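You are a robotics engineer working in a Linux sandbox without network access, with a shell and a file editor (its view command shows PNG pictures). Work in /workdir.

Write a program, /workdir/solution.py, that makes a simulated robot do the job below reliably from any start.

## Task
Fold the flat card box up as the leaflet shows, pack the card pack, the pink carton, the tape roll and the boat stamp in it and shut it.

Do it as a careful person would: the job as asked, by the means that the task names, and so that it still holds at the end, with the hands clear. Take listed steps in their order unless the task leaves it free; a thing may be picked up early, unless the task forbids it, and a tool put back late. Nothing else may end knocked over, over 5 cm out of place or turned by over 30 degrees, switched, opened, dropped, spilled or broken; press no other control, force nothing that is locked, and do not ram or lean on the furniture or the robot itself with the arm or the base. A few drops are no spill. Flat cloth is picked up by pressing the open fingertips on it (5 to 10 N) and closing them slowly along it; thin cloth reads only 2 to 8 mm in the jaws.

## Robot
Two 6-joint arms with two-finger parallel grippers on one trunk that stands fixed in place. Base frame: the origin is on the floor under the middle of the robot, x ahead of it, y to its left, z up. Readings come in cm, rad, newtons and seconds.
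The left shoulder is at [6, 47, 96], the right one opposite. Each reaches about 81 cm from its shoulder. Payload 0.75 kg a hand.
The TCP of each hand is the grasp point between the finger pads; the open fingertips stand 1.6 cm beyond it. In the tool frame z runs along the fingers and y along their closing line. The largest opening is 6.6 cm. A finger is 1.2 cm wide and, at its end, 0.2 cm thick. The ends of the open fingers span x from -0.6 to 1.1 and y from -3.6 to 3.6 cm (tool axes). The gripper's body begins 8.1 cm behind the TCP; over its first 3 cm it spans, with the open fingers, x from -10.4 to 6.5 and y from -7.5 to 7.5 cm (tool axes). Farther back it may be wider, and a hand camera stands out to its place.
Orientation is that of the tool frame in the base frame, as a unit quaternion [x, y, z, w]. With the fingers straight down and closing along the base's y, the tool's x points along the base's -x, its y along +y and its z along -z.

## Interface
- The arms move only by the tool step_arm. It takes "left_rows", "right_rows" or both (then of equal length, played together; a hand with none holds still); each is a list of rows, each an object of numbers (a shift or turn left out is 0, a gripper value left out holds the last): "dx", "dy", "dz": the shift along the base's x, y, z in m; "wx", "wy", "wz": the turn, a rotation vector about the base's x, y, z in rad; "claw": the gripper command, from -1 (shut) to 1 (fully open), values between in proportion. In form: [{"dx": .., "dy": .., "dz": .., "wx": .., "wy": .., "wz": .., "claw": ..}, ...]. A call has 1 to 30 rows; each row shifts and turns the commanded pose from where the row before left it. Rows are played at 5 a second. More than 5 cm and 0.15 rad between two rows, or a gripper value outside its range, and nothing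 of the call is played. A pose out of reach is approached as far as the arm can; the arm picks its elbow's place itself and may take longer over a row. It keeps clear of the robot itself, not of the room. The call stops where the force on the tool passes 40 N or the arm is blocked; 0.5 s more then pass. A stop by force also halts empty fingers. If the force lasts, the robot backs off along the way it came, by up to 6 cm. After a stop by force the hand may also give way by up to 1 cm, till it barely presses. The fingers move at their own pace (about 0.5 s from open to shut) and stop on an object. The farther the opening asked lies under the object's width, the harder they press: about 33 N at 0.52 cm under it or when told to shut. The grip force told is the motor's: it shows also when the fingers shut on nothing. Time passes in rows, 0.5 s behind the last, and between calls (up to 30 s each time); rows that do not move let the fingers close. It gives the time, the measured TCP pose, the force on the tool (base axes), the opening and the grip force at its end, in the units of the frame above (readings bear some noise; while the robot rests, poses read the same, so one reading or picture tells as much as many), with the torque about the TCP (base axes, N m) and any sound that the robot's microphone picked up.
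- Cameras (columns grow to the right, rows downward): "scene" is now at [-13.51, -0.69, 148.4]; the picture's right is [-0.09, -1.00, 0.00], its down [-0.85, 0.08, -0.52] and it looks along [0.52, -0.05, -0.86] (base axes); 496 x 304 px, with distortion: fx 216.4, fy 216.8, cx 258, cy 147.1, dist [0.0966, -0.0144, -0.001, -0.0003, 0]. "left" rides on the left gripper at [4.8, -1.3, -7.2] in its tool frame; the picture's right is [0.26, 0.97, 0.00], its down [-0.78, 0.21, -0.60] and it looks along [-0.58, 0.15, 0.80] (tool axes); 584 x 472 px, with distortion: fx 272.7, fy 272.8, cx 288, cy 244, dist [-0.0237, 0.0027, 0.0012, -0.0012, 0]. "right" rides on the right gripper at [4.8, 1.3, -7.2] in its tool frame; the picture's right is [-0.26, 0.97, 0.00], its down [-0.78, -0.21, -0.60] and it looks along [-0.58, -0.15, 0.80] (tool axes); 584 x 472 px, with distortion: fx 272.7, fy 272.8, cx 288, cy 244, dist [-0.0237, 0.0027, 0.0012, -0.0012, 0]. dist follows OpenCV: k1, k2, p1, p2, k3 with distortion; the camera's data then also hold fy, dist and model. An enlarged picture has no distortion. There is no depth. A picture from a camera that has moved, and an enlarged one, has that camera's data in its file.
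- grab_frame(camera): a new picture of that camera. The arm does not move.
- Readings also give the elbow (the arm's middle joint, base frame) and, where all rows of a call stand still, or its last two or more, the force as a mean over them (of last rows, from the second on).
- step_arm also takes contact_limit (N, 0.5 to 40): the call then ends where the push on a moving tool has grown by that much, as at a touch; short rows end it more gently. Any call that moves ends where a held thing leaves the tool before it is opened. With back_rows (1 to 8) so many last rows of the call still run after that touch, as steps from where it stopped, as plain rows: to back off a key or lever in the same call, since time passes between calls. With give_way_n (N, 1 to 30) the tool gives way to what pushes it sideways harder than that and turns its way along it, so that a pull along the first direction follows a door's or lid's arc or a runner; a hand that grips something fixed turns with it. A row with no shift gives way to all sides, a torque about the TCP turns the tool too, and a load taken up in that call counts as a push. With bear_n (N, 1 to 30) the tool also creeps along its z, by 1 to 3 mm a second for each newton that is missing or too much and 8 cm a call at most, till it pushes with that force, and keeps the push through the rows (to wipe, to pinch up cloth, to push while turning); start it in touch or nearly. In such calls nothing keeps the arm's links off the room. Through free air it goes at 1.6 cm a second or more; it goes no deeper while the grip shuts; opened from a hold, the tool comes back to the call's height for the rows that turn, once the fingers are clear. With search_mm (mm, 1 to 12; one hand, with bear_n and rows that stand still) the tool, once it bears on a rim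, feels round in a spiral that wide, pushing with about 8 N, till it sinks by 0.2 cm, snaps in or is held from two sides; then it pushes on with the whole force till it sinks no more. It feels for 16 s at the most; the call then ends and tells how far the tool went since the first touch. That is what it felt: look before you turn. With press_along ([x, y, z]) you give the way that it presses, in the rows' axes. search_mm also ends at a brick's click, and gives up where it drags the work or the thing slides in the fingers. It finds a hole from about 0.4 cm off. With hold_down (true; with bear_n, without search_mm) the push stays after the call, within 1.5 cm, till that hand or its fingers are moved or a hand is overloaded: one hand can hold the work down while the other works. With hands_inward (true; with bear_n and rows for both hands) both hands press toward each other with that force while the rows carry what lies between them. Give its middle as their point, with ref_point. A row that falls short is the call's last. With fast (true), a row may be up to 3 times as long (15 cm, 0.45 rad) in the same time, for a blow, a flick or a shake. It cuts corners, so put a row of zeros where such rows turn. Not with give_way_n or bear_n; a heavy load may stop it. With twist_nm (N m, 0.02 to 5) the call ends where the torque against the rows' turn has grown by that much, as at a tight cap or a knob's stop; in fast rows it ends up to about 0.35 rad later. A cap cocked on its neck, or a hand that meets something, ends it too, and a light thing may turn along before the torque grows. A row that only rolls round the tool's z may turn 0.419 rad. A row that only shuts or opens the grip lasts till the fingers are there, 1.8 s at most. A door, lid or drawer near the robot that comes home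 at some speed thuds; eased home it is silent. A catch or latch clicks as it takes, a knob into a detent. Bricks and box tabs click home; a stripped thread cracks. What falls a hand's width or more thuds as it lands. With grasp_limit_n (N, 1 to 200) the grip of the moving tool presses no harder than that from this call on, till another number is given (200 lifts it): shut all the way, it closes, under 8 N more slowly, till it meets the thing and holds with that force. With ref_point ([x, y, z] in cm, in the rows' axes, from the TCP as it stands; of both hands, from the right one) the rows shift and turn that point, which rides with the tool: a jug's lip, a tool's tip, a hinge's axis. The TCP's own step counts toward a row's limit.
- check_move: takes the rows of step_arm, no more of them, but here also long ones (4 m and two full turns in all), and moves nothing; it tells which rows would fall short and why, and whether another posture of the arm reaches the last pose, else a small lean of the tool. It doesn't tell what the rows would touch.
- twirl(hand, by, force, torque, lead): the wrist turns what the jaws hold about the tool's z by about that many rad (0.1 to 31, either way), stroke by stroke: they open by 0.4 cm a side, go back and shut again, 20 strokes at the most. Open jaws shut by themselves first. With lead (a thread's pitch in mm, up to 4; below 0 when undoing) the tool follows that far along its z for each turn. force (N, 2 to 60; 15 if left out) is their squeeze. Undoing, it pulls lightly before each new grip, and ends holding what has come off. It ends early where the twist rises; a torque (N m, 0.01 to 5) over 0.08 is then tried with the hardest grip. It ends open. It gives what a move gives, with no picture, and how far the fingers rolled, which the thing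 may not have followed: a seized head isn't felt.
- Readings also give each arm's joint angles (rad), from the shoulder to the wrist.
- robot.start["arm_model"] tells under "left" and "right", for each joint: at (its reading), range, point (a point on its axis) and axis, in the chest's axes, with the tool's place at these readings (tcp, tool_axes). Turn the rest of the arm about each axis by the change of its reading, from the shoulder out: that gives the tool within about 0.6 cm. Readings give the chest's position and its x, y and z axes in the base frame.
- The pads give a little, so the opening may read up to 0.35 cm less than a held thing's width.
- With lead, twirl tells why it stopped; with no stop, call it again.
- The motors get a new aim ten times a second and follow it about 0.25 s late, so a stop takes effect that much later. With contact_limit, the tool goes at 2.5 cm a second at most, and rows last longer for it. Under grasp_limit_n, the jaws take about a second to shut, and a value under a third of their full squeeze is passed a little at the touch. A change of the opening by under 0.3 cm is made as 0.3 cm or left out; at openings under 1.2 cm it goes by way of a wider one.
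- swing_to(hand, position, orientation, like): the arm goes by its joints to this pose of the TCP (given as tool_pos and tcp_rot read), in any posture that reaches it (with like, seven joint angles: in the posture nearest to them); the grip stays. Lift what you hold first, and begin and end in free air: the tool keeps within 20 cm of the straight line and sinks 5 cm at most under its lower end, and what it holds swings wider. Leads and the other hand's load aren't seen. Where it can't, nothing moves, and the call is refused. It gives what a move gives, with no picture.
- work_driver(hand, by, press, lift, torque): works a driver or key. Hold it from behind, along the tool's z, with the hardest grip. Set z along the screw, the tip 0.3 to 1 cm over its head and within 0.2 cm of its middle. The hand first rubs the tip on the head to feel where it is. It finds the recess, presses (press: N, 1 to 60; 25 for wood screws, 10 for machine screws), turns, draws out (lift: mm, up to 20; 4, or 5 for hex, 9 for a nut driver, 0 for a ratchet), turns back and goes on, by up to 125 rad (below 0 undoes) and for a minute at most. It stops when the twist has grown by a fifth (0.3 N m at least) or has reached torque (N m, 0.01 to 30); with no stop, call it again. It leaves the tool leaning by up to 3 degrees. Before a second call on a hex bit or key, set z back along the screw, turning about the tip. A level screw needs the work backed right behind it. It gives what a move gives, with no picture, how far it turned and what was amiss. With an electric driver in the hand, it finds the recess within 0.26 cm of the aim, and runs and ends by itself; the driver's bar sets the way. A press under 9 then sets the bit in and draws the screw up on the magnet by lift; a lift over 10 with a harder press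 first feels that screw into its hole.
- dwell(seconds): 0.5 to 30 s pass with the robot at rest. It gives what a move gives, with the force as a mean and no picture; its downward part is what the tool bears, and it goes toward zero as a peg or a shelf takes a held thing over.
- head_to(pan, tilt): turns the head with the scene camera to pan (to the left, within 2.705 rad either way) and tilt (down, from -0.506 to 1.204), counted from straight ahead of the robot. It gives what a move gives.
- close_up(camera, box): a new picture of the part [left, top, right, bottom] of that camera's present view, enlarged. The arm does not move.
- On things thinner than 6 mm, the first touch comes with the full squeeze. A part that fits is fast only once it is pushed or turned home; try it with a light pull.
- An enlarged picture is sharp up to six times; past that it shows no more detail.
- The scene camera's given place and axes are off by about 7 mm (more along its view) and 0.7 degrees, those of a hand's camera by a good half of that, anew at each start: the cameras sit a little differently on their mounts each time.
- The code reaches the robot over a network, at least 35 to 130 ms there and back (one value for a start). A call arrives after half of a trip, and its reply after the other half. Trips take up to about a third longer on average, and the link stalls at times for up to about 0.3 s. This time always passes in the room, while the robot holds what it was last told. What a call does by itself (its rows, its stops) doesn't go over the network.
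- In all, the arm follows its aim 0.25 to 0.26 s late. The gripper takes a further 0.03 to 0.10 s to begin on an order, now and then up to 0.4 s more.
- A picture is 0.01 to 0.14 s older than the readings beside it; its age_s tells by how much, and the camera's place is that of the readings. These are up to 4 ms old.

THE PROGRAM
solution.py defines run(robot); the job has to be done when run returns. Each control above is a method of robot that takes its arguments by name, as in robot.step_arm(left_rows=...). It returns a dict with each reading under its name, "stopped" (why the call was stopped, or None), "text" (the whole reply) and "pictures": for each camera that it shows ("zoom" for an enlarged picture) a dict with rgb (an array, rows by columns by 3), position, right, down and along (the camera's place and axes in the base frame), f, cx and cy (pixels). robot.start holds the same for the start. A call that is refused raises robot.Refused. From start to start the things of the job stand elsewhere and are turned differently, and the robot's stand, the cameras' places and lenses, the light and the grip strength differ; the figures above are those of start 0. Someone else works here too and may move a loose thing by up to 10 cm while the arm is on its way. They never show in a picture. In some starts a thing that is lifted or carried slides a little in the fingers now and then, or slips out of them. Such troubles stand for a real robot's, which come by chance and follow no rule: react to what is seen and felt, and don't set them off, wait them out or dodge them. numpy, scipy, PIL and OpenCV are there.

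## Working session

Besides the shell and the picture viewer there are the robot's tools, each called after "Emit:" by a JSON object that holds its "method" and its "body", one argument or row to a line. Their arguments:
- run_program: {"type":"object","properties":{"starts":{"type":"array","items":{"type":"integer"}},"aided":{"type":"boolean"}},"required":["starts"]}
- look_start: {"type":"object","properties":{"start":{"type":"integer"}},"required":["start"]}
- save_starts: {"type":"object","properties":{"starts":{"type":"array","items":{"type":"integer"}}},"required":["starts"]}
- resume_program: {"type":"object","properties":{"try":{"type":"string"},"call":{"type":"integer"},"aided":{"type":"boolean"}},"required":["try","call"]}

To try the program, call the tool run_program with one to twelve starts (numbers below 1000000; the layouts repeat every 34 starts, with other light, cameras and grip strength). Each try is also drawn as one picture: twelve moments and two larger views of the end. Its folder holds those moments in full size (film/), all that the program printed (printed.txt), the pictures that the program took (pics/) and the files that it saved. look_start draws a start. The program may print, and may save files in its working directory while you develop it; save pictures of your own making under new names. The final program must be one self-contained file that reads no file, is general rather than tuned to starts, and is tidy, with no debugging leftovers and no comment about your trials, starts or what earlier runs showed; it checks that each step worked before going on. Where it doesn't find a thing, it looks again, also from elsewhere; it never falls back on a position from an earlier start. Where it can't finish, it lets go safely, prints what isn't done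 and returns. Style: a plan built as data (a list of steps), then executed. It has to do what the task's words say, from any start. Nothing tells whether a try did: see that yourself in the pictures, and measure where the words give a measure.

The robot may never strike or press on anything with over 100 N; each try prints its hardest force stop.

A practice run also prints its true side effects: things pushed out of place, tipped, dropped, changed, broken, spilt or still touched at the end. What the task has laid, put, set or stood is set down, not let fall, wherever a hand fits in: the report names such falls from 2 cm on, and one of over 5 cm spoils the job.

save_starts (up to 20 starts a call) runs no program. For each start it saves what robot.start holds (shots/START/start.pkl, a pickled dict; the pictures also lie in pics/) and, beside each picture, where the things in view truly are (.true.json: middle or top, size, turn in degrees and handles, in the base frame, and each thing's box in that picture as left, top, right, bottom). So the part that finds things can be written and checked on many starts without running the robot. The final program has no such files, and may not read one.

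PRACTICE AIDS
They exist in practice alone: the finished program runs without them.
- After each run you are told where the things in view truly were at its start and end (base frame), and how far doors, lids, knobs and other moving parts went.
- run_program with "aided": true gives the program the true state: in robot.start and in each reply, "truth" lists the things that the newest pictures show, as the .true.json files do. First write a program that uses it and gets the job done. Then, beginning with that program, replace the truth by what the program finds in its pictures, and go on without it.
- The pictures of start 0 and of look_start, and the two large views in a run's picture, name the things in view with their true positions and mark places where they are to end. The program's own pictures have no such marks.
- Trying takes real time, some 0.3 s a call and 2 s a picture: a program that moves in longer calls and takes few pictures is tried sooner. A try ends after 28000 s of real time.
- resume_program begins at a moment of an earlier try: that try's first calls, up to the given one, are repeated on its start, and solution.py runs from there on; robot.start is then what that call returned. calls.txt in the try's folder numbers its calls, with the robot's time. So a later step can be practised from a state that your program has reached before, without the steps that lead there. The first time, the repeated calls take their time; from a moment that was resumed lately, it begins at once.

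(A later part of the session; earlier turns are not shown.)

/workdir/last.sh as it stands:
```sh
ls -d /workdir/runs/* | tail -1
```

```bash
cd /workdir; ls; ls dev tmp | head -150; wc -l dev/*.py; cat b.sh bx.sh lg.sh; nproc
```

```text
__pycache__
b.sh
bx.sh
dev
last.sh
lg.sh
mont.py
pics
runs
shots
solution.py
start0
tmp
vis.py
dev:
box.py
cal.py
calib.py
core.py
dbg.py
e.py
fold.py
looks.py
main.py
moves.py
old
pack.py
plan.py
room.py
sight.py
spot.py
steps.py
x.py
y.py

tmp:
a.png
an1.py
an2.py
b.png
c1.py
c2.py
c3.py
cal_033_start1.pkl
cal_033_start2.pkl
cal_033_start42.pkl
d1.py
e1.py
ed.py
g1.py
g2.py
g3.py
g4.py
g5.py
geo.py
k.py
k2.py
k3.py
k4.py
l1.py
l2.py
log.txt
m.py
m0.png
m1.png
m2.png
mk.py
o0
o1
off.py
p1.py
p2.py
q.py
r.py
rs.py
s1.py
s2.py
sight_old.py
t1.py
t2.py
t3.py
t4.py
t5.py
t6.py
t7.py
v.py
w1.py
w2.py
w3.py
w4.py
w5.py
   102 dev/box.py
     1 dev/cal.py
   111 dev/calib.py
   275 dev/core.py
    66 dev/dbg.py
    18 dev/e.py
   239 dev/fold.py
   139 dev/looks.py
   144 dev/main.py
   149 dev/moves.py
    62 dev/pack.py
   180 dev/plan.py
    38 dev/room.py
   277 dev/sight.py
    87 dev/spot.py
   363 dev/steps.py
    78 dev/x.py
    56 dev/y.py
  2385 total
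cd /workdir; F=""; for n in "$@"; do F="$F dev/$n.py"; done; cat $F > solution.py; python3 -m py_compile solution.py
cd /workdir; ./b.sh core box sight calib room pack spot plan fold moves looks steps main dbg "$@"
cat ${1:-$(/workdir/last.sh)}/log.txt | cut -c1-220
2
```

```bash
cd /workdir; cat dev/core.py dev/box.py dev/sight.py
```

```text
from collections import namedtuple
from contextlib import suppress

import cv2
import numpy as np
from scipy.spatial.distance import cdist
from scipy.spatial.transform import Rotation

UP = np.array([0.0, 0.0, 1.0])
TABLE = 74.0                # height of the table top
DECK_X, DECK_Z = 17.5, 82.5  # front edge and top of the robot's own deck
TIP = 1.6                   # the fingertips stand this far beyond the TCP
OPEN = 6.6
STILL = [{"dx": 0.0}]
NOWHERE = np.array([[0.0, 0.0, 500.0]])


class Trouble(Exception):
    """A step could not be done as planned."""


def unit(v):
    v = np.asarray(v, float)
    return v / np.linalg.norm(v)


def turn(vector):
    return cv2.Rodrigues(np.asarray(vector, float))[0]


def rotvec(R):
    return Rotation.from_matrix(R).as_rotvec()


def about(axis, degrees):
    return turn(unit(axis) * np.radians(degrees))


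def heading(degrees):
    return np.array([np.cos(np.radians(degrees)), np.sin(np.radians(degrees)), 0])


def wrapped(degrees, period=360):
    return (degrees + period / 2) % period - period / 2


def cross(a, b):
    return np.array([a[1] * b[2] - a[2] * b[1], a[2] * b[0] - a[0] * b[2], a[0] * b[1] - a[1] * b[0]])


def frame(z, y):
    """Tool axes with the fingers along z and the closing line as near to y as may be."""
    z = unit(z)
    y = unit(np.asarray(y, float) - z * np.dot(y, z))
    return np.stack([cross(y, z), y, z], 1)


class Arm:
    """Closed-form kinematics, elbow up and wrist bent one way only.

    Joints: heading, upper arm's elevation, elbow bend, forearm roll, wrist bend, tool roll.
    `errors` holds the joints' offsets, then the shift and the tilt of the arm's foot.
    """
    LOW = np.array([-3.0, 0.165, 0.12, -3.0, 0.2, -3.0])
    HIGH = np.array([3.0, 2.9, 2.85, 3.0, 2.15, 3.0])
    STIFFNESS = np.array([250, 250, 280, 150, 200, 150])    # N m per rad

    def __init__(self, shoulder, lengths, errors=np.zeros(11)):
        self.upper, self.fore, self.hand = lengths
        self.offsets, self.shoulder, self.foot = errors[:6], shoulder + errors[6:9], turn(np.r_[errors[9:11], 0])

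    @staticmethod
    def axes(heading, elevation):
        c, s, ce, se = np.cos(heading), np.sin(heading), np.cos(elevation), np.sin(elevation)
        return np.array([[ce * c, ce * s, se], [-s, c, 0], [-se * c, -se * s, ce]])

    def joints(self, p, R):
        _, y, z = R.T @ self.foot
        a, b, w = self.upper, self.fore, (p - self.shoulder) @ self.foot - z * self.hand
        d, heading, slope = np.linalg.norm(w), np.arctan2(w[1], w[0]), np.arctan2(w[2], np.hypot(w[0], w[1]))
        up, down = np.arccos(np.clip([(a * a + d * d - b * b) / (2 * a * d), (b * b + d * d - a * a) / (2 * b * d)], -1, 1))
        f, s, n = self.axes(heading, slope - down)
        roll, bend = np.arctan2(z @ s, -z @ n), np.arccos(min(1.0, z @ f))
        pin = s * np.cos(roll) + n * np.sin(roll)
        return np.array([heading, slope + up, up + down, roll, bend, np.arctan2(cross(pin, y) @ z, pin @ y)]) - self.offsets

    def links(self, q):
        """Elbow, wrist, TCP and tool axes."""
        q = q + self.offsets
        elbow = self.shoulder + self.upper * self.foot @ self.axes(q[0], q[1])[0]
        f, s, n = self.axes(q[0], q[1] - q[2]) @ self.foot.T
        z = np.cos(q[4]) * f + np.sin(q[4]) * (s * np.sin(q[3]) - n * np.cos(q[3]))
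        pin = s * np.cos(q[3]) + n * np.sin(q[3])
        y = pin * np.cos(q[5]) + cross(z, pin) * np.sin(q[5])
        wrist = elbow + self.fore * f
        return elbow, wrist, wrist + self.hand * z, np.array([cross(y, z), y, z]).T

    def pose(self, q):
        return self.links(q)[2:]

    def give(self, q, force):
        """How far (cm) the command has to lie beyond the fingertips for them to push with this force (N)."""
        def tips(q):
            p, R = self.pose(q)
            return p + TIP * R[:, 2]
        J = np.array([(tips(q + d) - tips(q)) / 0.1 for d in np.eye(6) * 1e-3]).T
        return 100 * J @ (J.T @ force / self.STIFFNESS)

    def slack(self, q):
        return min((q - self.LOW).min(), (self.HIGH - q).min())

    def balls(self, q, width):
        """Spheres (x, y, z, radius) round the gripper and forearm; the first two are the fingertips."""
        elbow, wrist, p, R = self.links(q)
        half = width / 2
        tool = np.array([(0, s * (half + y), z, r) for y, z, r in
                         ((0.3, 0.8, 0.6), (0.7, -1.2, 1.0), (1.2, -3.6, 1.6), (1.1, -6.3, 1.8)) for s in (-1, 1)]
                        + [(-0.3, y, -9.4, 2.3) for y in (-5.6, -2.8, 0, 2.8, 5.6)]
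                        + [(-5, 0, -11, 2.2), (-8.3, 0, -10.6, 2.9), (5, 0, -8.3, 1.9), (6, 0, -11, 2.3),
                           (0, 0, -13, 3), (0, 0, -17, 3)])
        tool[:, :3] = p + tool[:, :3] @ R.T
        return np.vstack([tool] + [np.r_[wrist + (elbow - wrist) * t, 3.5] for t in np.linspace(0, 1, 6)])


def between(way, step, swing):
    """Poses along straight legs through the waypoints (position, axes, opening)."""
    for (p, R, w), (goal, G, w1) in zip(way, way[1:]):
        shift, spin = goal - p, rotvec(G @ R.T)
        n = int(max(1, np.ceil(np.linalg.norm(shift) / step), np.ceil(np.linalg.norm(spin) / swing)))
        for t in np.arange(1, n + 1) / n:
            yield p + shift * t, turn(spin * t) @ R, w + (w1 - w) * t


class Hand:
    """One arm with its gripper.

    `motors` is the arm as it is read and commanded, `arm` as it truly stands.
    Commands lead the wanted pose by the joints' friction and sag, and by `push` against a resistance.
    """

    def __init__(self, bot, side, model):
        self.bot, self.side = bot, side
        points = np.vstack([model["point"][1::2], model["tcp"]]) + bot.last["chest position"]
        self.build = points[0], np.linalg.norm(np.diff(points, axis=0), axis=1)
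        self.motors = self.arm = Arm(*self.build)
        self.errors = np.zeros(17)
        self.sag = np.radians([0, 0.9, -0.5, 0, 0, 0])
        self.band = np.radians([0.15, 0.7, 0.35, 0.2, 0.25, 0.2])
        self.doubt = np.array([np.diag(np.radians([0.3, band]) ** 2) for band in (0.1, 0.25, 0.15, 0.1, 0.1, 0.1)])
        self.restart()
        self.learnt_at = self.q

    def correct(self, errors):
        """Take these errors of the arm (11) and of its camera's mount (6) into account from now on."""
        self.errors, self.arm = errors, Arm(*self.build, errors)
        self.aim = (*self.pose, self.aim[2])

    def restart(self):
        """Go on from the measured pose after a call that has moved the command by itself."""
        self.aim, self.play, self.push, self.lost = (*self.pose, self.opening), np.zeros(6), np.zeros(6), True
        self.command = self.motors.pose(self.q + self.sag)

    def resume(self):
        """Take the measured pose for the commanded one, so that the next move makes up for what is missing."""
        self.aim, self.lost = (*self.pose, self.aim[2]), True
        self.command = self.motors.pose(self.q + self.sag + self.band * self.play + self.push)

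    @property
    def reading(self):
        last = self.bot.last
        return np.array(last[self.side + "_tool_pos"], float), Rotation.from_quat(last[self.side + "_tcp_rot"]).as_matrix()

    @property
    def q(self):
        return self.motors.joints(*self.reading)

    @property
    def pose(self):
        return self.arm.pose(self.q)

    @property
    def balls(self):
        return self.arm.balls(self.q, self.opening)

    @property
    def opening(self):
        return self.bot.last[self.side + "_gripper_width"]

    @property
    def grip(self):
        return self.bot.last[self.side + "_finger_force"]

    @property
    def force(self):
        return np.array(self.bot.last[self.side + "_force"], float)

    def rows(self, poses):
        """The rows that lead through these poses; the hand takes it that they will be played."""
        q, (c, C), play, rows = self.arm.joints(*self.aim[:2]), self.command, self.play, []
        for p, R, width in poses:
            goal = self.arm.joints(p, R)
            if self.arm.slack(goal) < -0.05 or np.abs(goal - q).max() > 1.0:
                raise Trouble(f"the {self.side} arm can't get to {np.round(p)}")
            play, q = np.clip(play + (goal - q) / 0.002, -1, 1), goal
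            a, A = self.motors.pose(q + self.band * play + self.sag + self.push)
            d = np.r_[(a - c) / 100, rotvec(A @ C.T)]
            n = int(np.ceil(max(np.linalg.norm(d[:3]) / 0.049, np.linalg.norm(d[3:]) / 0.147, 1e-6)))
            row = dict(zip(("dx", "dy", "dz", "wx", "wy", "wz"), map(float, d / n)))
            rows += [dict(row, claw=float(np.clip(2 * width / OPEN - 1, -1, 1)))] * n
            c, C = a, A
        self.command, self.aim, self.play = (c, C), (p, R, width), play
        return rows

    def play_rows(self, poses, free):
        if free:
            self.push = np.zeros(6)
        rows = self.rows(poses)
        for i in range(0, len(rows), 30):
            stopped = self.bot.step({self: rows[i:i + 30]})
            if stopped:
                return stopped
        if free:
            self.learn()
        return None

    def learn(self):
        """Update sag and friction band of each joint from where a move through free air has ended."""
        q = self.q
        if self.lost or np.abs(self.motors.joints(*self.command) - q).max() > 0.1:
            self.command, self.lost = self.motors.pose(q + self.sag + self.band * self.play), False
        self.doubt[:, 0, 0] += np.radians(0.05 + 1.0 * np.abs(q - self.learnt_at).max()) ** 2
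        h = np.c_[np.ones(6), self.play]
        gain = np.einsum("jab,jb->ja", self.doubt, h)
        gain /= (gain * h).sum(1, keepdims=True) + np.radians(0.12) ** 2
        lead = self.motors.joints(*self.command) - q
        self.band = np.clip(self.band + gain[:, 1] * (lead - self.sag - self.band * self.play), 0, np.radians(1.3))
        self.sag = lead - self.band * self.play
        self.doubt -= np.einsum("ja,jb,jbc->jac", gain, h, self.doubt)
        self.aim, self.learnt_at = (*self.pose, self.aim[2]), q

    def move(self, way, step=3.0, swing=0.11, free=False):
        """Straight legs through the waypoints; returns why it was stopped, if it was."""
        return self.play_rows(between([self.aim] + list(way), step, swing), free)


class Bot:
    """The robot, and what it has found out about the room."""

    def __init__(self, robot, models):
        self.robot, self.last, self.clicks = robot, robot.start, 0
        self.hands = self.left, self.right = [Hand(self, side, models[side]) for side in ("left", "right")]
        self.wide, self.scene_shift, self.scene_turn = None, np.zeros(3), np.eye(3)
        self.inward, self.edge, self.things = UP, 0.0, NOWHERE
        self.box = self.board = self.board_home = None
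        self.locked, self.packed = False, set()

    def other(self, hand):
        return self.left if hand is self.right else self.right

    def call(self, name, **arguments):
        reply = getattr(self.robot, name)(**arguments)
        if "left_tool_pos" in reply:
            self.last = reply
        self.clicks += reply.get("text", "").count("click")
        return reply

    def step(self, rows, **options):
        """Play each hand's rows together; returns why they were cut short, if they were."""
        count = max(map(len, rows.values()))
        reply = self.call("step_arm", **{hand.side + "_rows": part + STILL * (count - len(part)) for hand, part in rows.items()}, **options)
        stopped = reply["stopped"] or next((key for key in reply if "out of reach" in key), None)
        if stopped or options:
            for hand in rows:
                hand.restart()
        return stopped


# ---------------------------------------------------------------- the card box

CARD = 0.28                 # thickness of the card
HALF_U, HALF_V, WALL = 8.65, 6.66, 4.32


def oblong(u0, u1, v0, v1):
    return [(u0, v0), (u1, v0), (u1, v1), (u0, v1)]


def blank():
    """Panels of the flat blank: parent, a point of the crease, outward direction and outline.

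    u runs along the front wall to the right, v from the front wall to the lid.
    """
    tab = [(-8.0, -15.85), (-6.35, -15.85), (-6.35, -16.15), (-2.9, -16.15), (-2.9, -15.85)]
    panels = {
        "floor": (None, (0, 0), (0, 0), oblong(-HALF_U, HALF_U, -HALF_V, HALF_V)),
        "front wall": ("floor", (0, -HALF_V), (0, -1), oblong(-8.75, 8.75, -10.96, -HALF_V)),
        "wall top": ("front wall", (0, -10.96), (0, -1), oblong(-8.3, 8.3, -11.64, -10.96)),
        "inner wall": ("wall top", (0, -11.64), (0, -1),
                       [(-8.3, -11.64)] + tab + [(-u, v) for u, v in tab[::-1]] + [(8.3, -11.64)]),
        "back wall": ("floor", (0, HALF_V), (0, 1), oblong(-HALF_U, HALF_U, HALF_V, 10.98)),
        "lid": ("back wall", (0, 10.98), (0, 1), oblong(-8.21, 8.21, 10.98, 23.25)),
        "lid flap": ("lid", (0, 23.25), (0, 1), [(-7.75, 23.25), (7.75, 23.25), (6.55, 26.7), (-6.55, 26.7)]),
    }
    right = {
        "side": ("floor", (HALF_U, 0), (1, 0), oblong(HALF_U, 12.98, -6.31, 6.31)),
        "front ear": ("side", (10.85, -6.31), (0, -1),
                      [(8.93, -6.31), (8.93, -12), (11.8, -12), (12.78, -10), (12.78, -6.31)]),
        "back ear": ("side", (10.85, 6.31), (0, 1),
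                     [(8.93, 6.31), (12.78, 6.31), (12.78, 9.4), (11.8, 11.35), (8.93, 11.35)]),
        "lid wing": ("lid", (8.21, 17.1), (1, 0), [(8.21, 11.6), (8.9, 11.8), (9.6, 12.3), (10.3, 13.05), (11.0, 14.2),
                                                   (11.7, 15.5), (11.7, 21.3), (8.21, 22.6)]),
    }
    for hand, sign in (("right", 1), ("left", -1)):
        for name, (parent, crease, out, outline) in right.items():
            panels[f"{hand} {name}"] = (f"{hand} side" if parent == "side" else parent, (sign * crease[0], crease[1]),
                                        (sign * out[0], out[1]), [(sign * u, v) for u, v in outline][::sign])
    return {name: (parent, np.r_[crease, 0.0], np.r_[out, 0.0], np.c_[outline, np.zeros(len(outline))])
            for name, (parent, crease, out, outline) in panels.items()}


PANELS = blank()
CREASES = [name for name in PANELS if name != "floor"]
# the angles that the locked front wall keeps
ROLLED = {"front wall": 89, "wall top": 84, "inner wall": 96, "right side": 89, "left side": 89, "right front ear": 89.5, "left front ear": 89.5}


def spread(outline, step):
    """Points over a panel and along its rim."""
    low, high = outline.min(0), outline.max(0)
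    grid = [(u, v) for u in np.arange(low[0] + step / 2, high[0], step) for v in np.arange(low[1] + step / 2, high[1], step)]
    inner = [(u, v, 0) for u, v in grid if cv2.pointPolygonTest(outline[:, :2].astype(np.float32), (u, v), False) > 0]
    rim = [a + (b - a) * t for a, b in zip(outline, np.roll(outline, -1, 0))
           for t in np.arange(0, 1, step / max(step, np.linalg.norm(b - a)))]
    return np.array(inner + rim)


DOTS = {name: spread(panel[3], 1.5) for name, panel in PANELS.items()}
< truncated lines 338-370 >
...elf, name):
        """The crease's middle, the way the panel would point unfolded, and the way it folds to."""
        parent, crease, out, _ = PANELS[name]
        R, t = self.place(parent)
        return R @ crease + t, R @ out, R[:, 2]

    def dots(self, names=PANELS):
        return np.vstack([DOTS[name] @ R.T + t for name in names for R, t in [self.place(name)]])


# ---------------------------------------------------------------- pictures, and fitting the box to them

class View:
    """A picture without distortion, with the camera's place and its axes right, down and along."""

    def __init__(self, picture):
        self.f, self.centre = picture["f"], np.array([picture["cx"], picture["cy"]])
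        self.position = np.array(picture["position"], float)
        self.axes = Rotation.from_matrix(np.stack([picture[key] for key in ("right", "down", "along")], 1)).as_matrix()
        rgb = np.asarray(picture["rgb"], np.float32)
        if "dist" in picture:
            K = np.array([[self.f, 0, self.centre[0]], [0, picture["fy"], self.centre[1]], [0, 0, 1]])
            plain = np.array([[self.f, 0, self.centre[0]], [0, self.f, self.centre[1]], [0, 0, 1]])
            rgb = cv2.undistort(rgb, K, np.array(picture["dist"], float), None, plain)
        self.rgb = cv2.GaussianBlur(rgb, (0, 0), 0.7)
        self.clear = np.zeros(rgb.shape[:2], np.uint8)
        self.clear[3:-3, 3:-3] = 1
        red, blue, bright = self.rgb[..., 0], self.rgb[..., 2], self.rgb.sum(2)
        light = np.percentile(bright, 90)
        warm = (red - blue) / (bright + 0.3 * light) / 0.14
        grey = (bright > 0.45 * light) & (warm < 0.5)
        self.table = np.median(self.rgb[grey], 0) if grey.any() else np.full(3, light / 4)
        self.warm = np.float32((red / self.table[0] - blue / self.table[2]) / ((bright + 0.3 * light) / self.table.sum()) / 0.34)
        self.shade = np.log(red + 0.03 * light)

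    def project(self, points, pose=None):
        position, axes = pose or (self.position, self.axes)
        q = (points - position) @ axes
        return self.f * q[..., :2] / np.maximum(q[..., 2:], 0.5) + self.centre

    def hide(self, points, margin):
        """Leave out the part of the picture that a convex body covers."""
        hull = cv2.convexHull(np.clip(self.project(points), -3000, 3000).astype(np.int32))
        cv2.fillConvexPoly(self.clear, hull, 0)
        cv2.polylines(self.clear, [hull], True, 0, 2 * margin)

    def hide_spheres(self, spheres):
        depths = (spheres[:, :3] - self.position) @ self.axes[:, 2]
        for pixel, radius, depth in zip(self.project(spheres[:, :3]), spheres[:, 3], depths):
            if depth > 2 * radius:
                cv2.circle(self.clear, tuple(map(int, pixel)), int((1.1 * radius + 0.4) * self.f / depth), 0, -1)


def pick(image, pixels):
    if not pixels.size:
        return np.zeros(pixels.shape[:-1], image.dtype)
    return cv2.remap(image, pixels.astype(np.float32), None, cv2.INTER_LINEAR)


def open_to(view, points):
    """Which of these points the view shows, past the deck and what has been left out."""
    rays = points - view.position
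    slope = rays[..., 0] / np.minimum(rays[..., 2], -1e-6)
    past = np.minimum(*(points[..., 0] + slope * np.maximum(0, z - points[..., 2]) for z in (DECK_Z, TABLE + 2.5)))
    return (pick(view.clear, view.project(points)) > 0) & (past > DECK_X + 1.3) & (rays @ view.axes[:, 2] > 2)


def rims():
    """Points along the edges of each panel: place, outward direction, edge number, and the crease it lies on."""
    found, number = {}, 0
    for name, (_, _, _, outline) in PANELS.items():
        loops = [outline]
        if name == "floor":
            loops += [np.c_[oblong(u, u + 3.75, -6.25, -5.75), np.zeros(4)][::-1] for u in (-6.55, 2.8)]
        sense = np.sign(cv2.contourArea(outline[:, :2].astype(np.float32), True))
        rows = []
        for a, b in (pair for loop in loops for pair in zip(loop, np.roll(loop, -1, 0))):
            length, number = np.linalg.norm(b - a), number + 1
            out = sense * cross(b - a, UP) / length
            for t in np.arange(0.35, length - 0.3, 0.45):
                point = a + (b - a) * t / length
                beyond = tuple(map(float, (point + 0.02 * out)[:2]))
                joined = [other for other, panel in PANELS.items() if (panel[0] == name or other == PANELS[name][0])
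                          and cv2.pointPolygonTest(panel[3][:, :2].astype(np.float32), beyond, False) > 0]
                crease = -1 if not joined else CREASES.index(name if joined[0] == PANELS[name][0] else joined[0])
                rows.append(np.r_[point, out, number, crease])
        found[name] = np.array(rows)
    return found


RIMS = rims()
FACES = {}
for _name, _panel in PANELS.items():
    FACES[_name] = cv2.fillPoly(np.zeros((900, 600), np.uint8), [np.int32(np.round(_panel[3][:, :2] * 20 + (300, 340)))], 1)


def crossings(places, origin, points):
    """For each panel, how far along the ray from the origin to each point it is met (1 is at the point)."""
    met = []
    for name, (R, t) in places.items():
        o, d = (origin - t) @ R, (points - origin) @ R
        s = -o[2] / np.where(np.abs(d[:, 2]) < 1e-9, 1e-9, d[:, 2])
        cell = np.clip((o[:2] + s[:, None] * d[:, :2]) * 20 + (300.5, 340.5), 0, (599, 899)).astype(int)
        met.append(np.where((FACES[name][cell[:, 1], cell[:, 0]] > 0) & (s > 0), s, np.inf))
    return np.array(met)


class Edges:
    """The edges of the box that a view shows, and where the picture has them."""

    def __init__(self, view, box):
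        self.view, self.local = view, {}
        places = {name: box.place(name) for name in PANELS}
        bent = np.r_[[abs(box.angles[name]) > 50 for name in CREASES], True]
        rows, owners = [], []
        for k, (name, (R, t)) in enumerate(places.items()):
            rim = RIMS[name][bent[RIMS[name][:, 7].astype(int)]].copy()
            rim[:, 2] = np.sign((view.position - t) @ R[:, 2]) * CARD / 2
            rows.append(np.c_[rim, rim[:, :3] @ R.T + t, rim[:, 3:6] @ R.T, np.tile(R[:, 2], (len(rim), 1))])
            owners += [k] * len(rim)
        rows, owners = np.vstack(rows), np.array(owners)
        points, out, normal = rows[:, 8:11], rows[:, 11:14], rows[:, 14:17]
        rays = points - view.position
        distance = np.linalg.norm(rays, axis=1)
        pixels = view.project(points)
        tangent = view.project(points + 0.05 * np.cross(normal, out)) - pixels
        across = tangent[:, ::-1] * (1, -1) / (np.linalg.norm(tangent, axis=1, keepdims=True) + 1e-9)
        across *= np.sign(((view.project(points + 0.05 * out) - pixels) * across).sum(1))[:, None]
        met = crossings(places, view.position, points)
        met[owners, np.arange(len(owners))] = np.inf
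        seen = (met.min(0) > 1 - 0.25 / distance) & (np.abs((rays * normal).sum(1)) > 0.12 * distance) & open_to(view, points[None])[0]
        beside = points + (across @ view.axes[:, :2].T) * 0.22
        free = np.isinf(crossings(places, view.position, beside).min(0))
        rows[free & ((rays * out).sum(1) < 0), 2] *= -1
        self.free, self.owners, self.local, self.number = free[seen], owners[seen], rows[seen, :3], rows[seen, 6]
        self.pixels, self.across = view.project(self.points(box)), across[seen]

    def points(self, box):
        places = [box.place(name) for name in PANELS]
        R, t = np.array([p[0] for p in places])[self.owners], np.array([p[1] for p in places])[self.owners]
        return np.einsum("nij,nj->ni", R, self.local) + t

    def strengths(self, reach):
        """How much each pixel on a line across each edge looks like that edge."""
        offsets = np.arange(-reach - 2, reach + 3)
        lines = self.pixels[:, None] + offsets[None, :, None] * self.across[:, None]
        warm, shade, clear = (pick(image, lines) for image in (self.view.warm, self.view.shade, self.view.clear))

        def step(a):
            return (a[:, :-4] + 2 * a[:, 1:-3] - 2 * a[:, 3:-1] - a[:, 4:]) / 3

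        carded = np.clip(2 * warm[:, :-4], 0, 1) * clear[:, :-4] * clear[:, 4:]
        return carded * np.tanh(2 * np.where(self.free[:, None], np.maximum(0, step(warm) + 0.2 * step(shade)),
                                             1.5 * np.abs(step(shade))))

    def match(self, reach):
        """Find each edge within `reach` pixels of where it is expected."""
        raw = self.strengths(reach)
        pooled = raw.copy()
        for shift in (-1, 1):
            pooled += 0.5 * np.roll(raw, shift, 0) * (np.roll(self.number, shift) == self.number)[:, None]
        offsets = np.arange(-reach, reach + 1)
        best = np.clip((pooled * np.exp(-0.5 * (offsets / reach) ** 2)).argmax(1), 1, 2 * reach - 1)
        a, b, c = (pooled[np.arange(len(best)), best + i] for i in (-1, 0, 1))
        self.found = offsets[best] + np.clip(0.5 * (a - c) / np.minimum(a - 2 * b + c, -1e-6), -1, 1)
        self.weight = np.clip(b - 0.15, 0, 1)
        return self

    def misses(self, box, pose=None):
        return ((self.view.project(self.points(box), pose) - self.pixels) * self.across).sum(1) - self.found


def solve(misses, x, prior, weight, noise, rounds=3):
    """Robust least squares. `prior` is the information matrix that holds x to zero."""
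    for _ in range(rounds):
        e = misses(x)
        J = np.array([(misses(x + d) - e) / 1e-4 for d in np.eye(len(x)) * 1e-4]).T
        for _ in range(2):
            w = weight / noise ** 2 / (1 + (e / noise) ** 2) ** 1.5
            information = J.T @ (J * w[:, None]) + prior
            step = -np.linalg.solve(information, J.T @ (w * e) + prior @ x)
            x, e = x + step, e + J @ step
    return x, information


def grid(middle, half, step, height):
    """Points of a level square about the middle, as the rows (x) and columns (y) of a picture from above."""
    line = np.arange(-half, half + step / 2, step)
    return np.stack(np.broadcast_arrays(middle[0] + line[:, None], middle[1] + line, height), -1)


def best_place(evidence, cells, outlines, yaws, within, rim=1.5):
    """Where (within so many cm of the cells' middle) and at which yaw a shape covers the most evidence and has the least about its rim.

    `outlines(yaw)` gives the shape's polygons about the origin.
    """
    step, best = cells[1, 0, 0] - cells[0, 0, 0], (-np.inf,)
    outside = np.linalg.norm(cells - cells.mean((0, 1)), axis=2) > within
    for yaw in yaws:
        polygons = outlines(yaw)
        half = int((max(np.abs(polygon[:, :2]).max() for polygon in polygons) + rim) / step) + 2
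        shape = np.zeros((2 * half + 1, 2 * half + 1), np.uint8)
        for polygon in polygons:
            cv2.fillPoly(shape, [np.int32(np.round((polygon[:, 1::-1] / step + half) * 16))], 1, shift=4)
        about_it = cv2.distanceTransform(1 - shape, cv2.DIST_L2, 3) * step < rim
        scores = cv2.filter2D(np.float32(evidence), -1, np.float32(2 * shape) - about_it, borderType=cv2.BORDER_CONSTANT)
        cell = np.unravel_index(np.where(outside, -np.inf, scores).argmax(), scores.shape)
        if scores[cell] / about_it.sum() > best[0]:
            best = scores[cell] / about_it.sum(), cells[cell], yaw
    return best


def search_box(view, box, half, turns):
    """The box moved and turned to where the picture has card of its shape."""
    cells = grid(box.middle, half + 28, 0.5, box.middle[2])
    evidence = np.clip(3 * pick(view.warm, view.project(cells)) - 1.5, -1, 1) * open_to(view, cells)

    def outlines(yaw):
        turned = Box(box.middle, about(UP, yaw), box.angles)
        corners = [PANELS[name][3] @ R.T + t - view.position for name in PANELS for R, t in [turned.place(name)]]
        return [c * (box.middle - view.position)[2] / c[:, 2:] + view.position - box.middle for c in corners]

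    _, middle, yaw = best_place(evidence, cells, outlines, box.yaw + np.asarray(turns), half)
    return Box(middle, about(UP, yaw), box.angles)


def varied(box, x):
    """The box shifted by x[:2] cm, turned by x[2] degrees, and its creases turned by the rest."""
    return Box(box.middle + (x[0], x[1], 0), about(UP, box.yaw + x[2]), {name: box.angles[name] + d for name, d in zip(CREASES, x[3:])})


def refine(views, box, loose, reaches=(7, 5, 3, 3)):
    """Fit the box's place and its loose creases to the edges nearby; a crease that does not show stays as it is."""
    x, prior = np.zeros(3 + len(CREASES)), np.diag(np.r_[1.5, 1.5, 5, [8 if name in loose else 1.5 for name in CREASES]] ** -2.0)
    for reach in reaches:
        found = [Edges(view, varied(box, x)).match(reach) for view in views]
        x, _ = solve(lambda x: np.concatenate([edges.misses(varied(box, x)) for edges in found]), x, prior,
                     0.3 * np.concatenate([edges.weight for edges in found]), max(1, reach / 2.5), 1)
    return varied(box, x * np.r_[1, 1, 1, [name in loose for name in CREASES]])


def support(views, box):
    """How well the pictures bear out each panel's edges (their sum), and how many of its points they show."""
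    total, count = np.zeros(len(PANELS)), np.zeros(len(PANELS))
    for view in views:
        edges = Edges(view, box)
        total += np.bincount(edges.owners, (edges.strengths(2) * (0.6, 0.95, 1, 0.95, 0.6)).max(1), len(PANELS))
        count += np.bincount(edges.owners, minlength=len(PANELS))
    return total, count


def merit(views, box):
    total, count = support(views, box)
    return (total - 0.4 * count).sum()


def agreement(views, box):
    total, count = support(views, box)
    return total.sum() / max(60, count.sum())


def scan(views, box, name, expected):
    """The box with one crease at the angle that suits the pictures best, its next panel turning along or not."""
    child = {"back wall": "lid", "front wall": "wall top", "wall top": "inner wall"}.get(name)
    angles = np.arange(-30 if "ear" in name else 0, 96 if "wall" in name else 125, 3 if name in ("back wall", "lid") else 5)
    options = [box] + [box.folded({name: angle}) for angle in angles]
    if child:
        options += [box.folded({name: angle, child: box.angles[child] + box.angles[name] - angle}) for angle in angles
                    if -5 < box.angles[child] + box.angles[name] - angle < 110]
    return max(options, key=lambda option: merit(views, option) + 1.5 * (option is box)
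               - min(3, abs(option.angles[name] - expected) / 10))


def fit_box(views, guesses, loose):
    """The box as the pictures show it. The first guess is what is expected."""
    starts = guesses + [search_box(views[0], guess, 14, range(-40, 41, 4)) for guess in guesses]
    box = max((refine(views, start, loose, (12, 8, 5, 3, 3)) for start in starts), key=lambda box: merit(views, box))
    for _ in range(3):
        before = box
        for name in loose:
            box = scan(views, box, name, guesses[0].angles[name])
        if box is before:
            break
        box = refine(views, box, loose)
    return box
```

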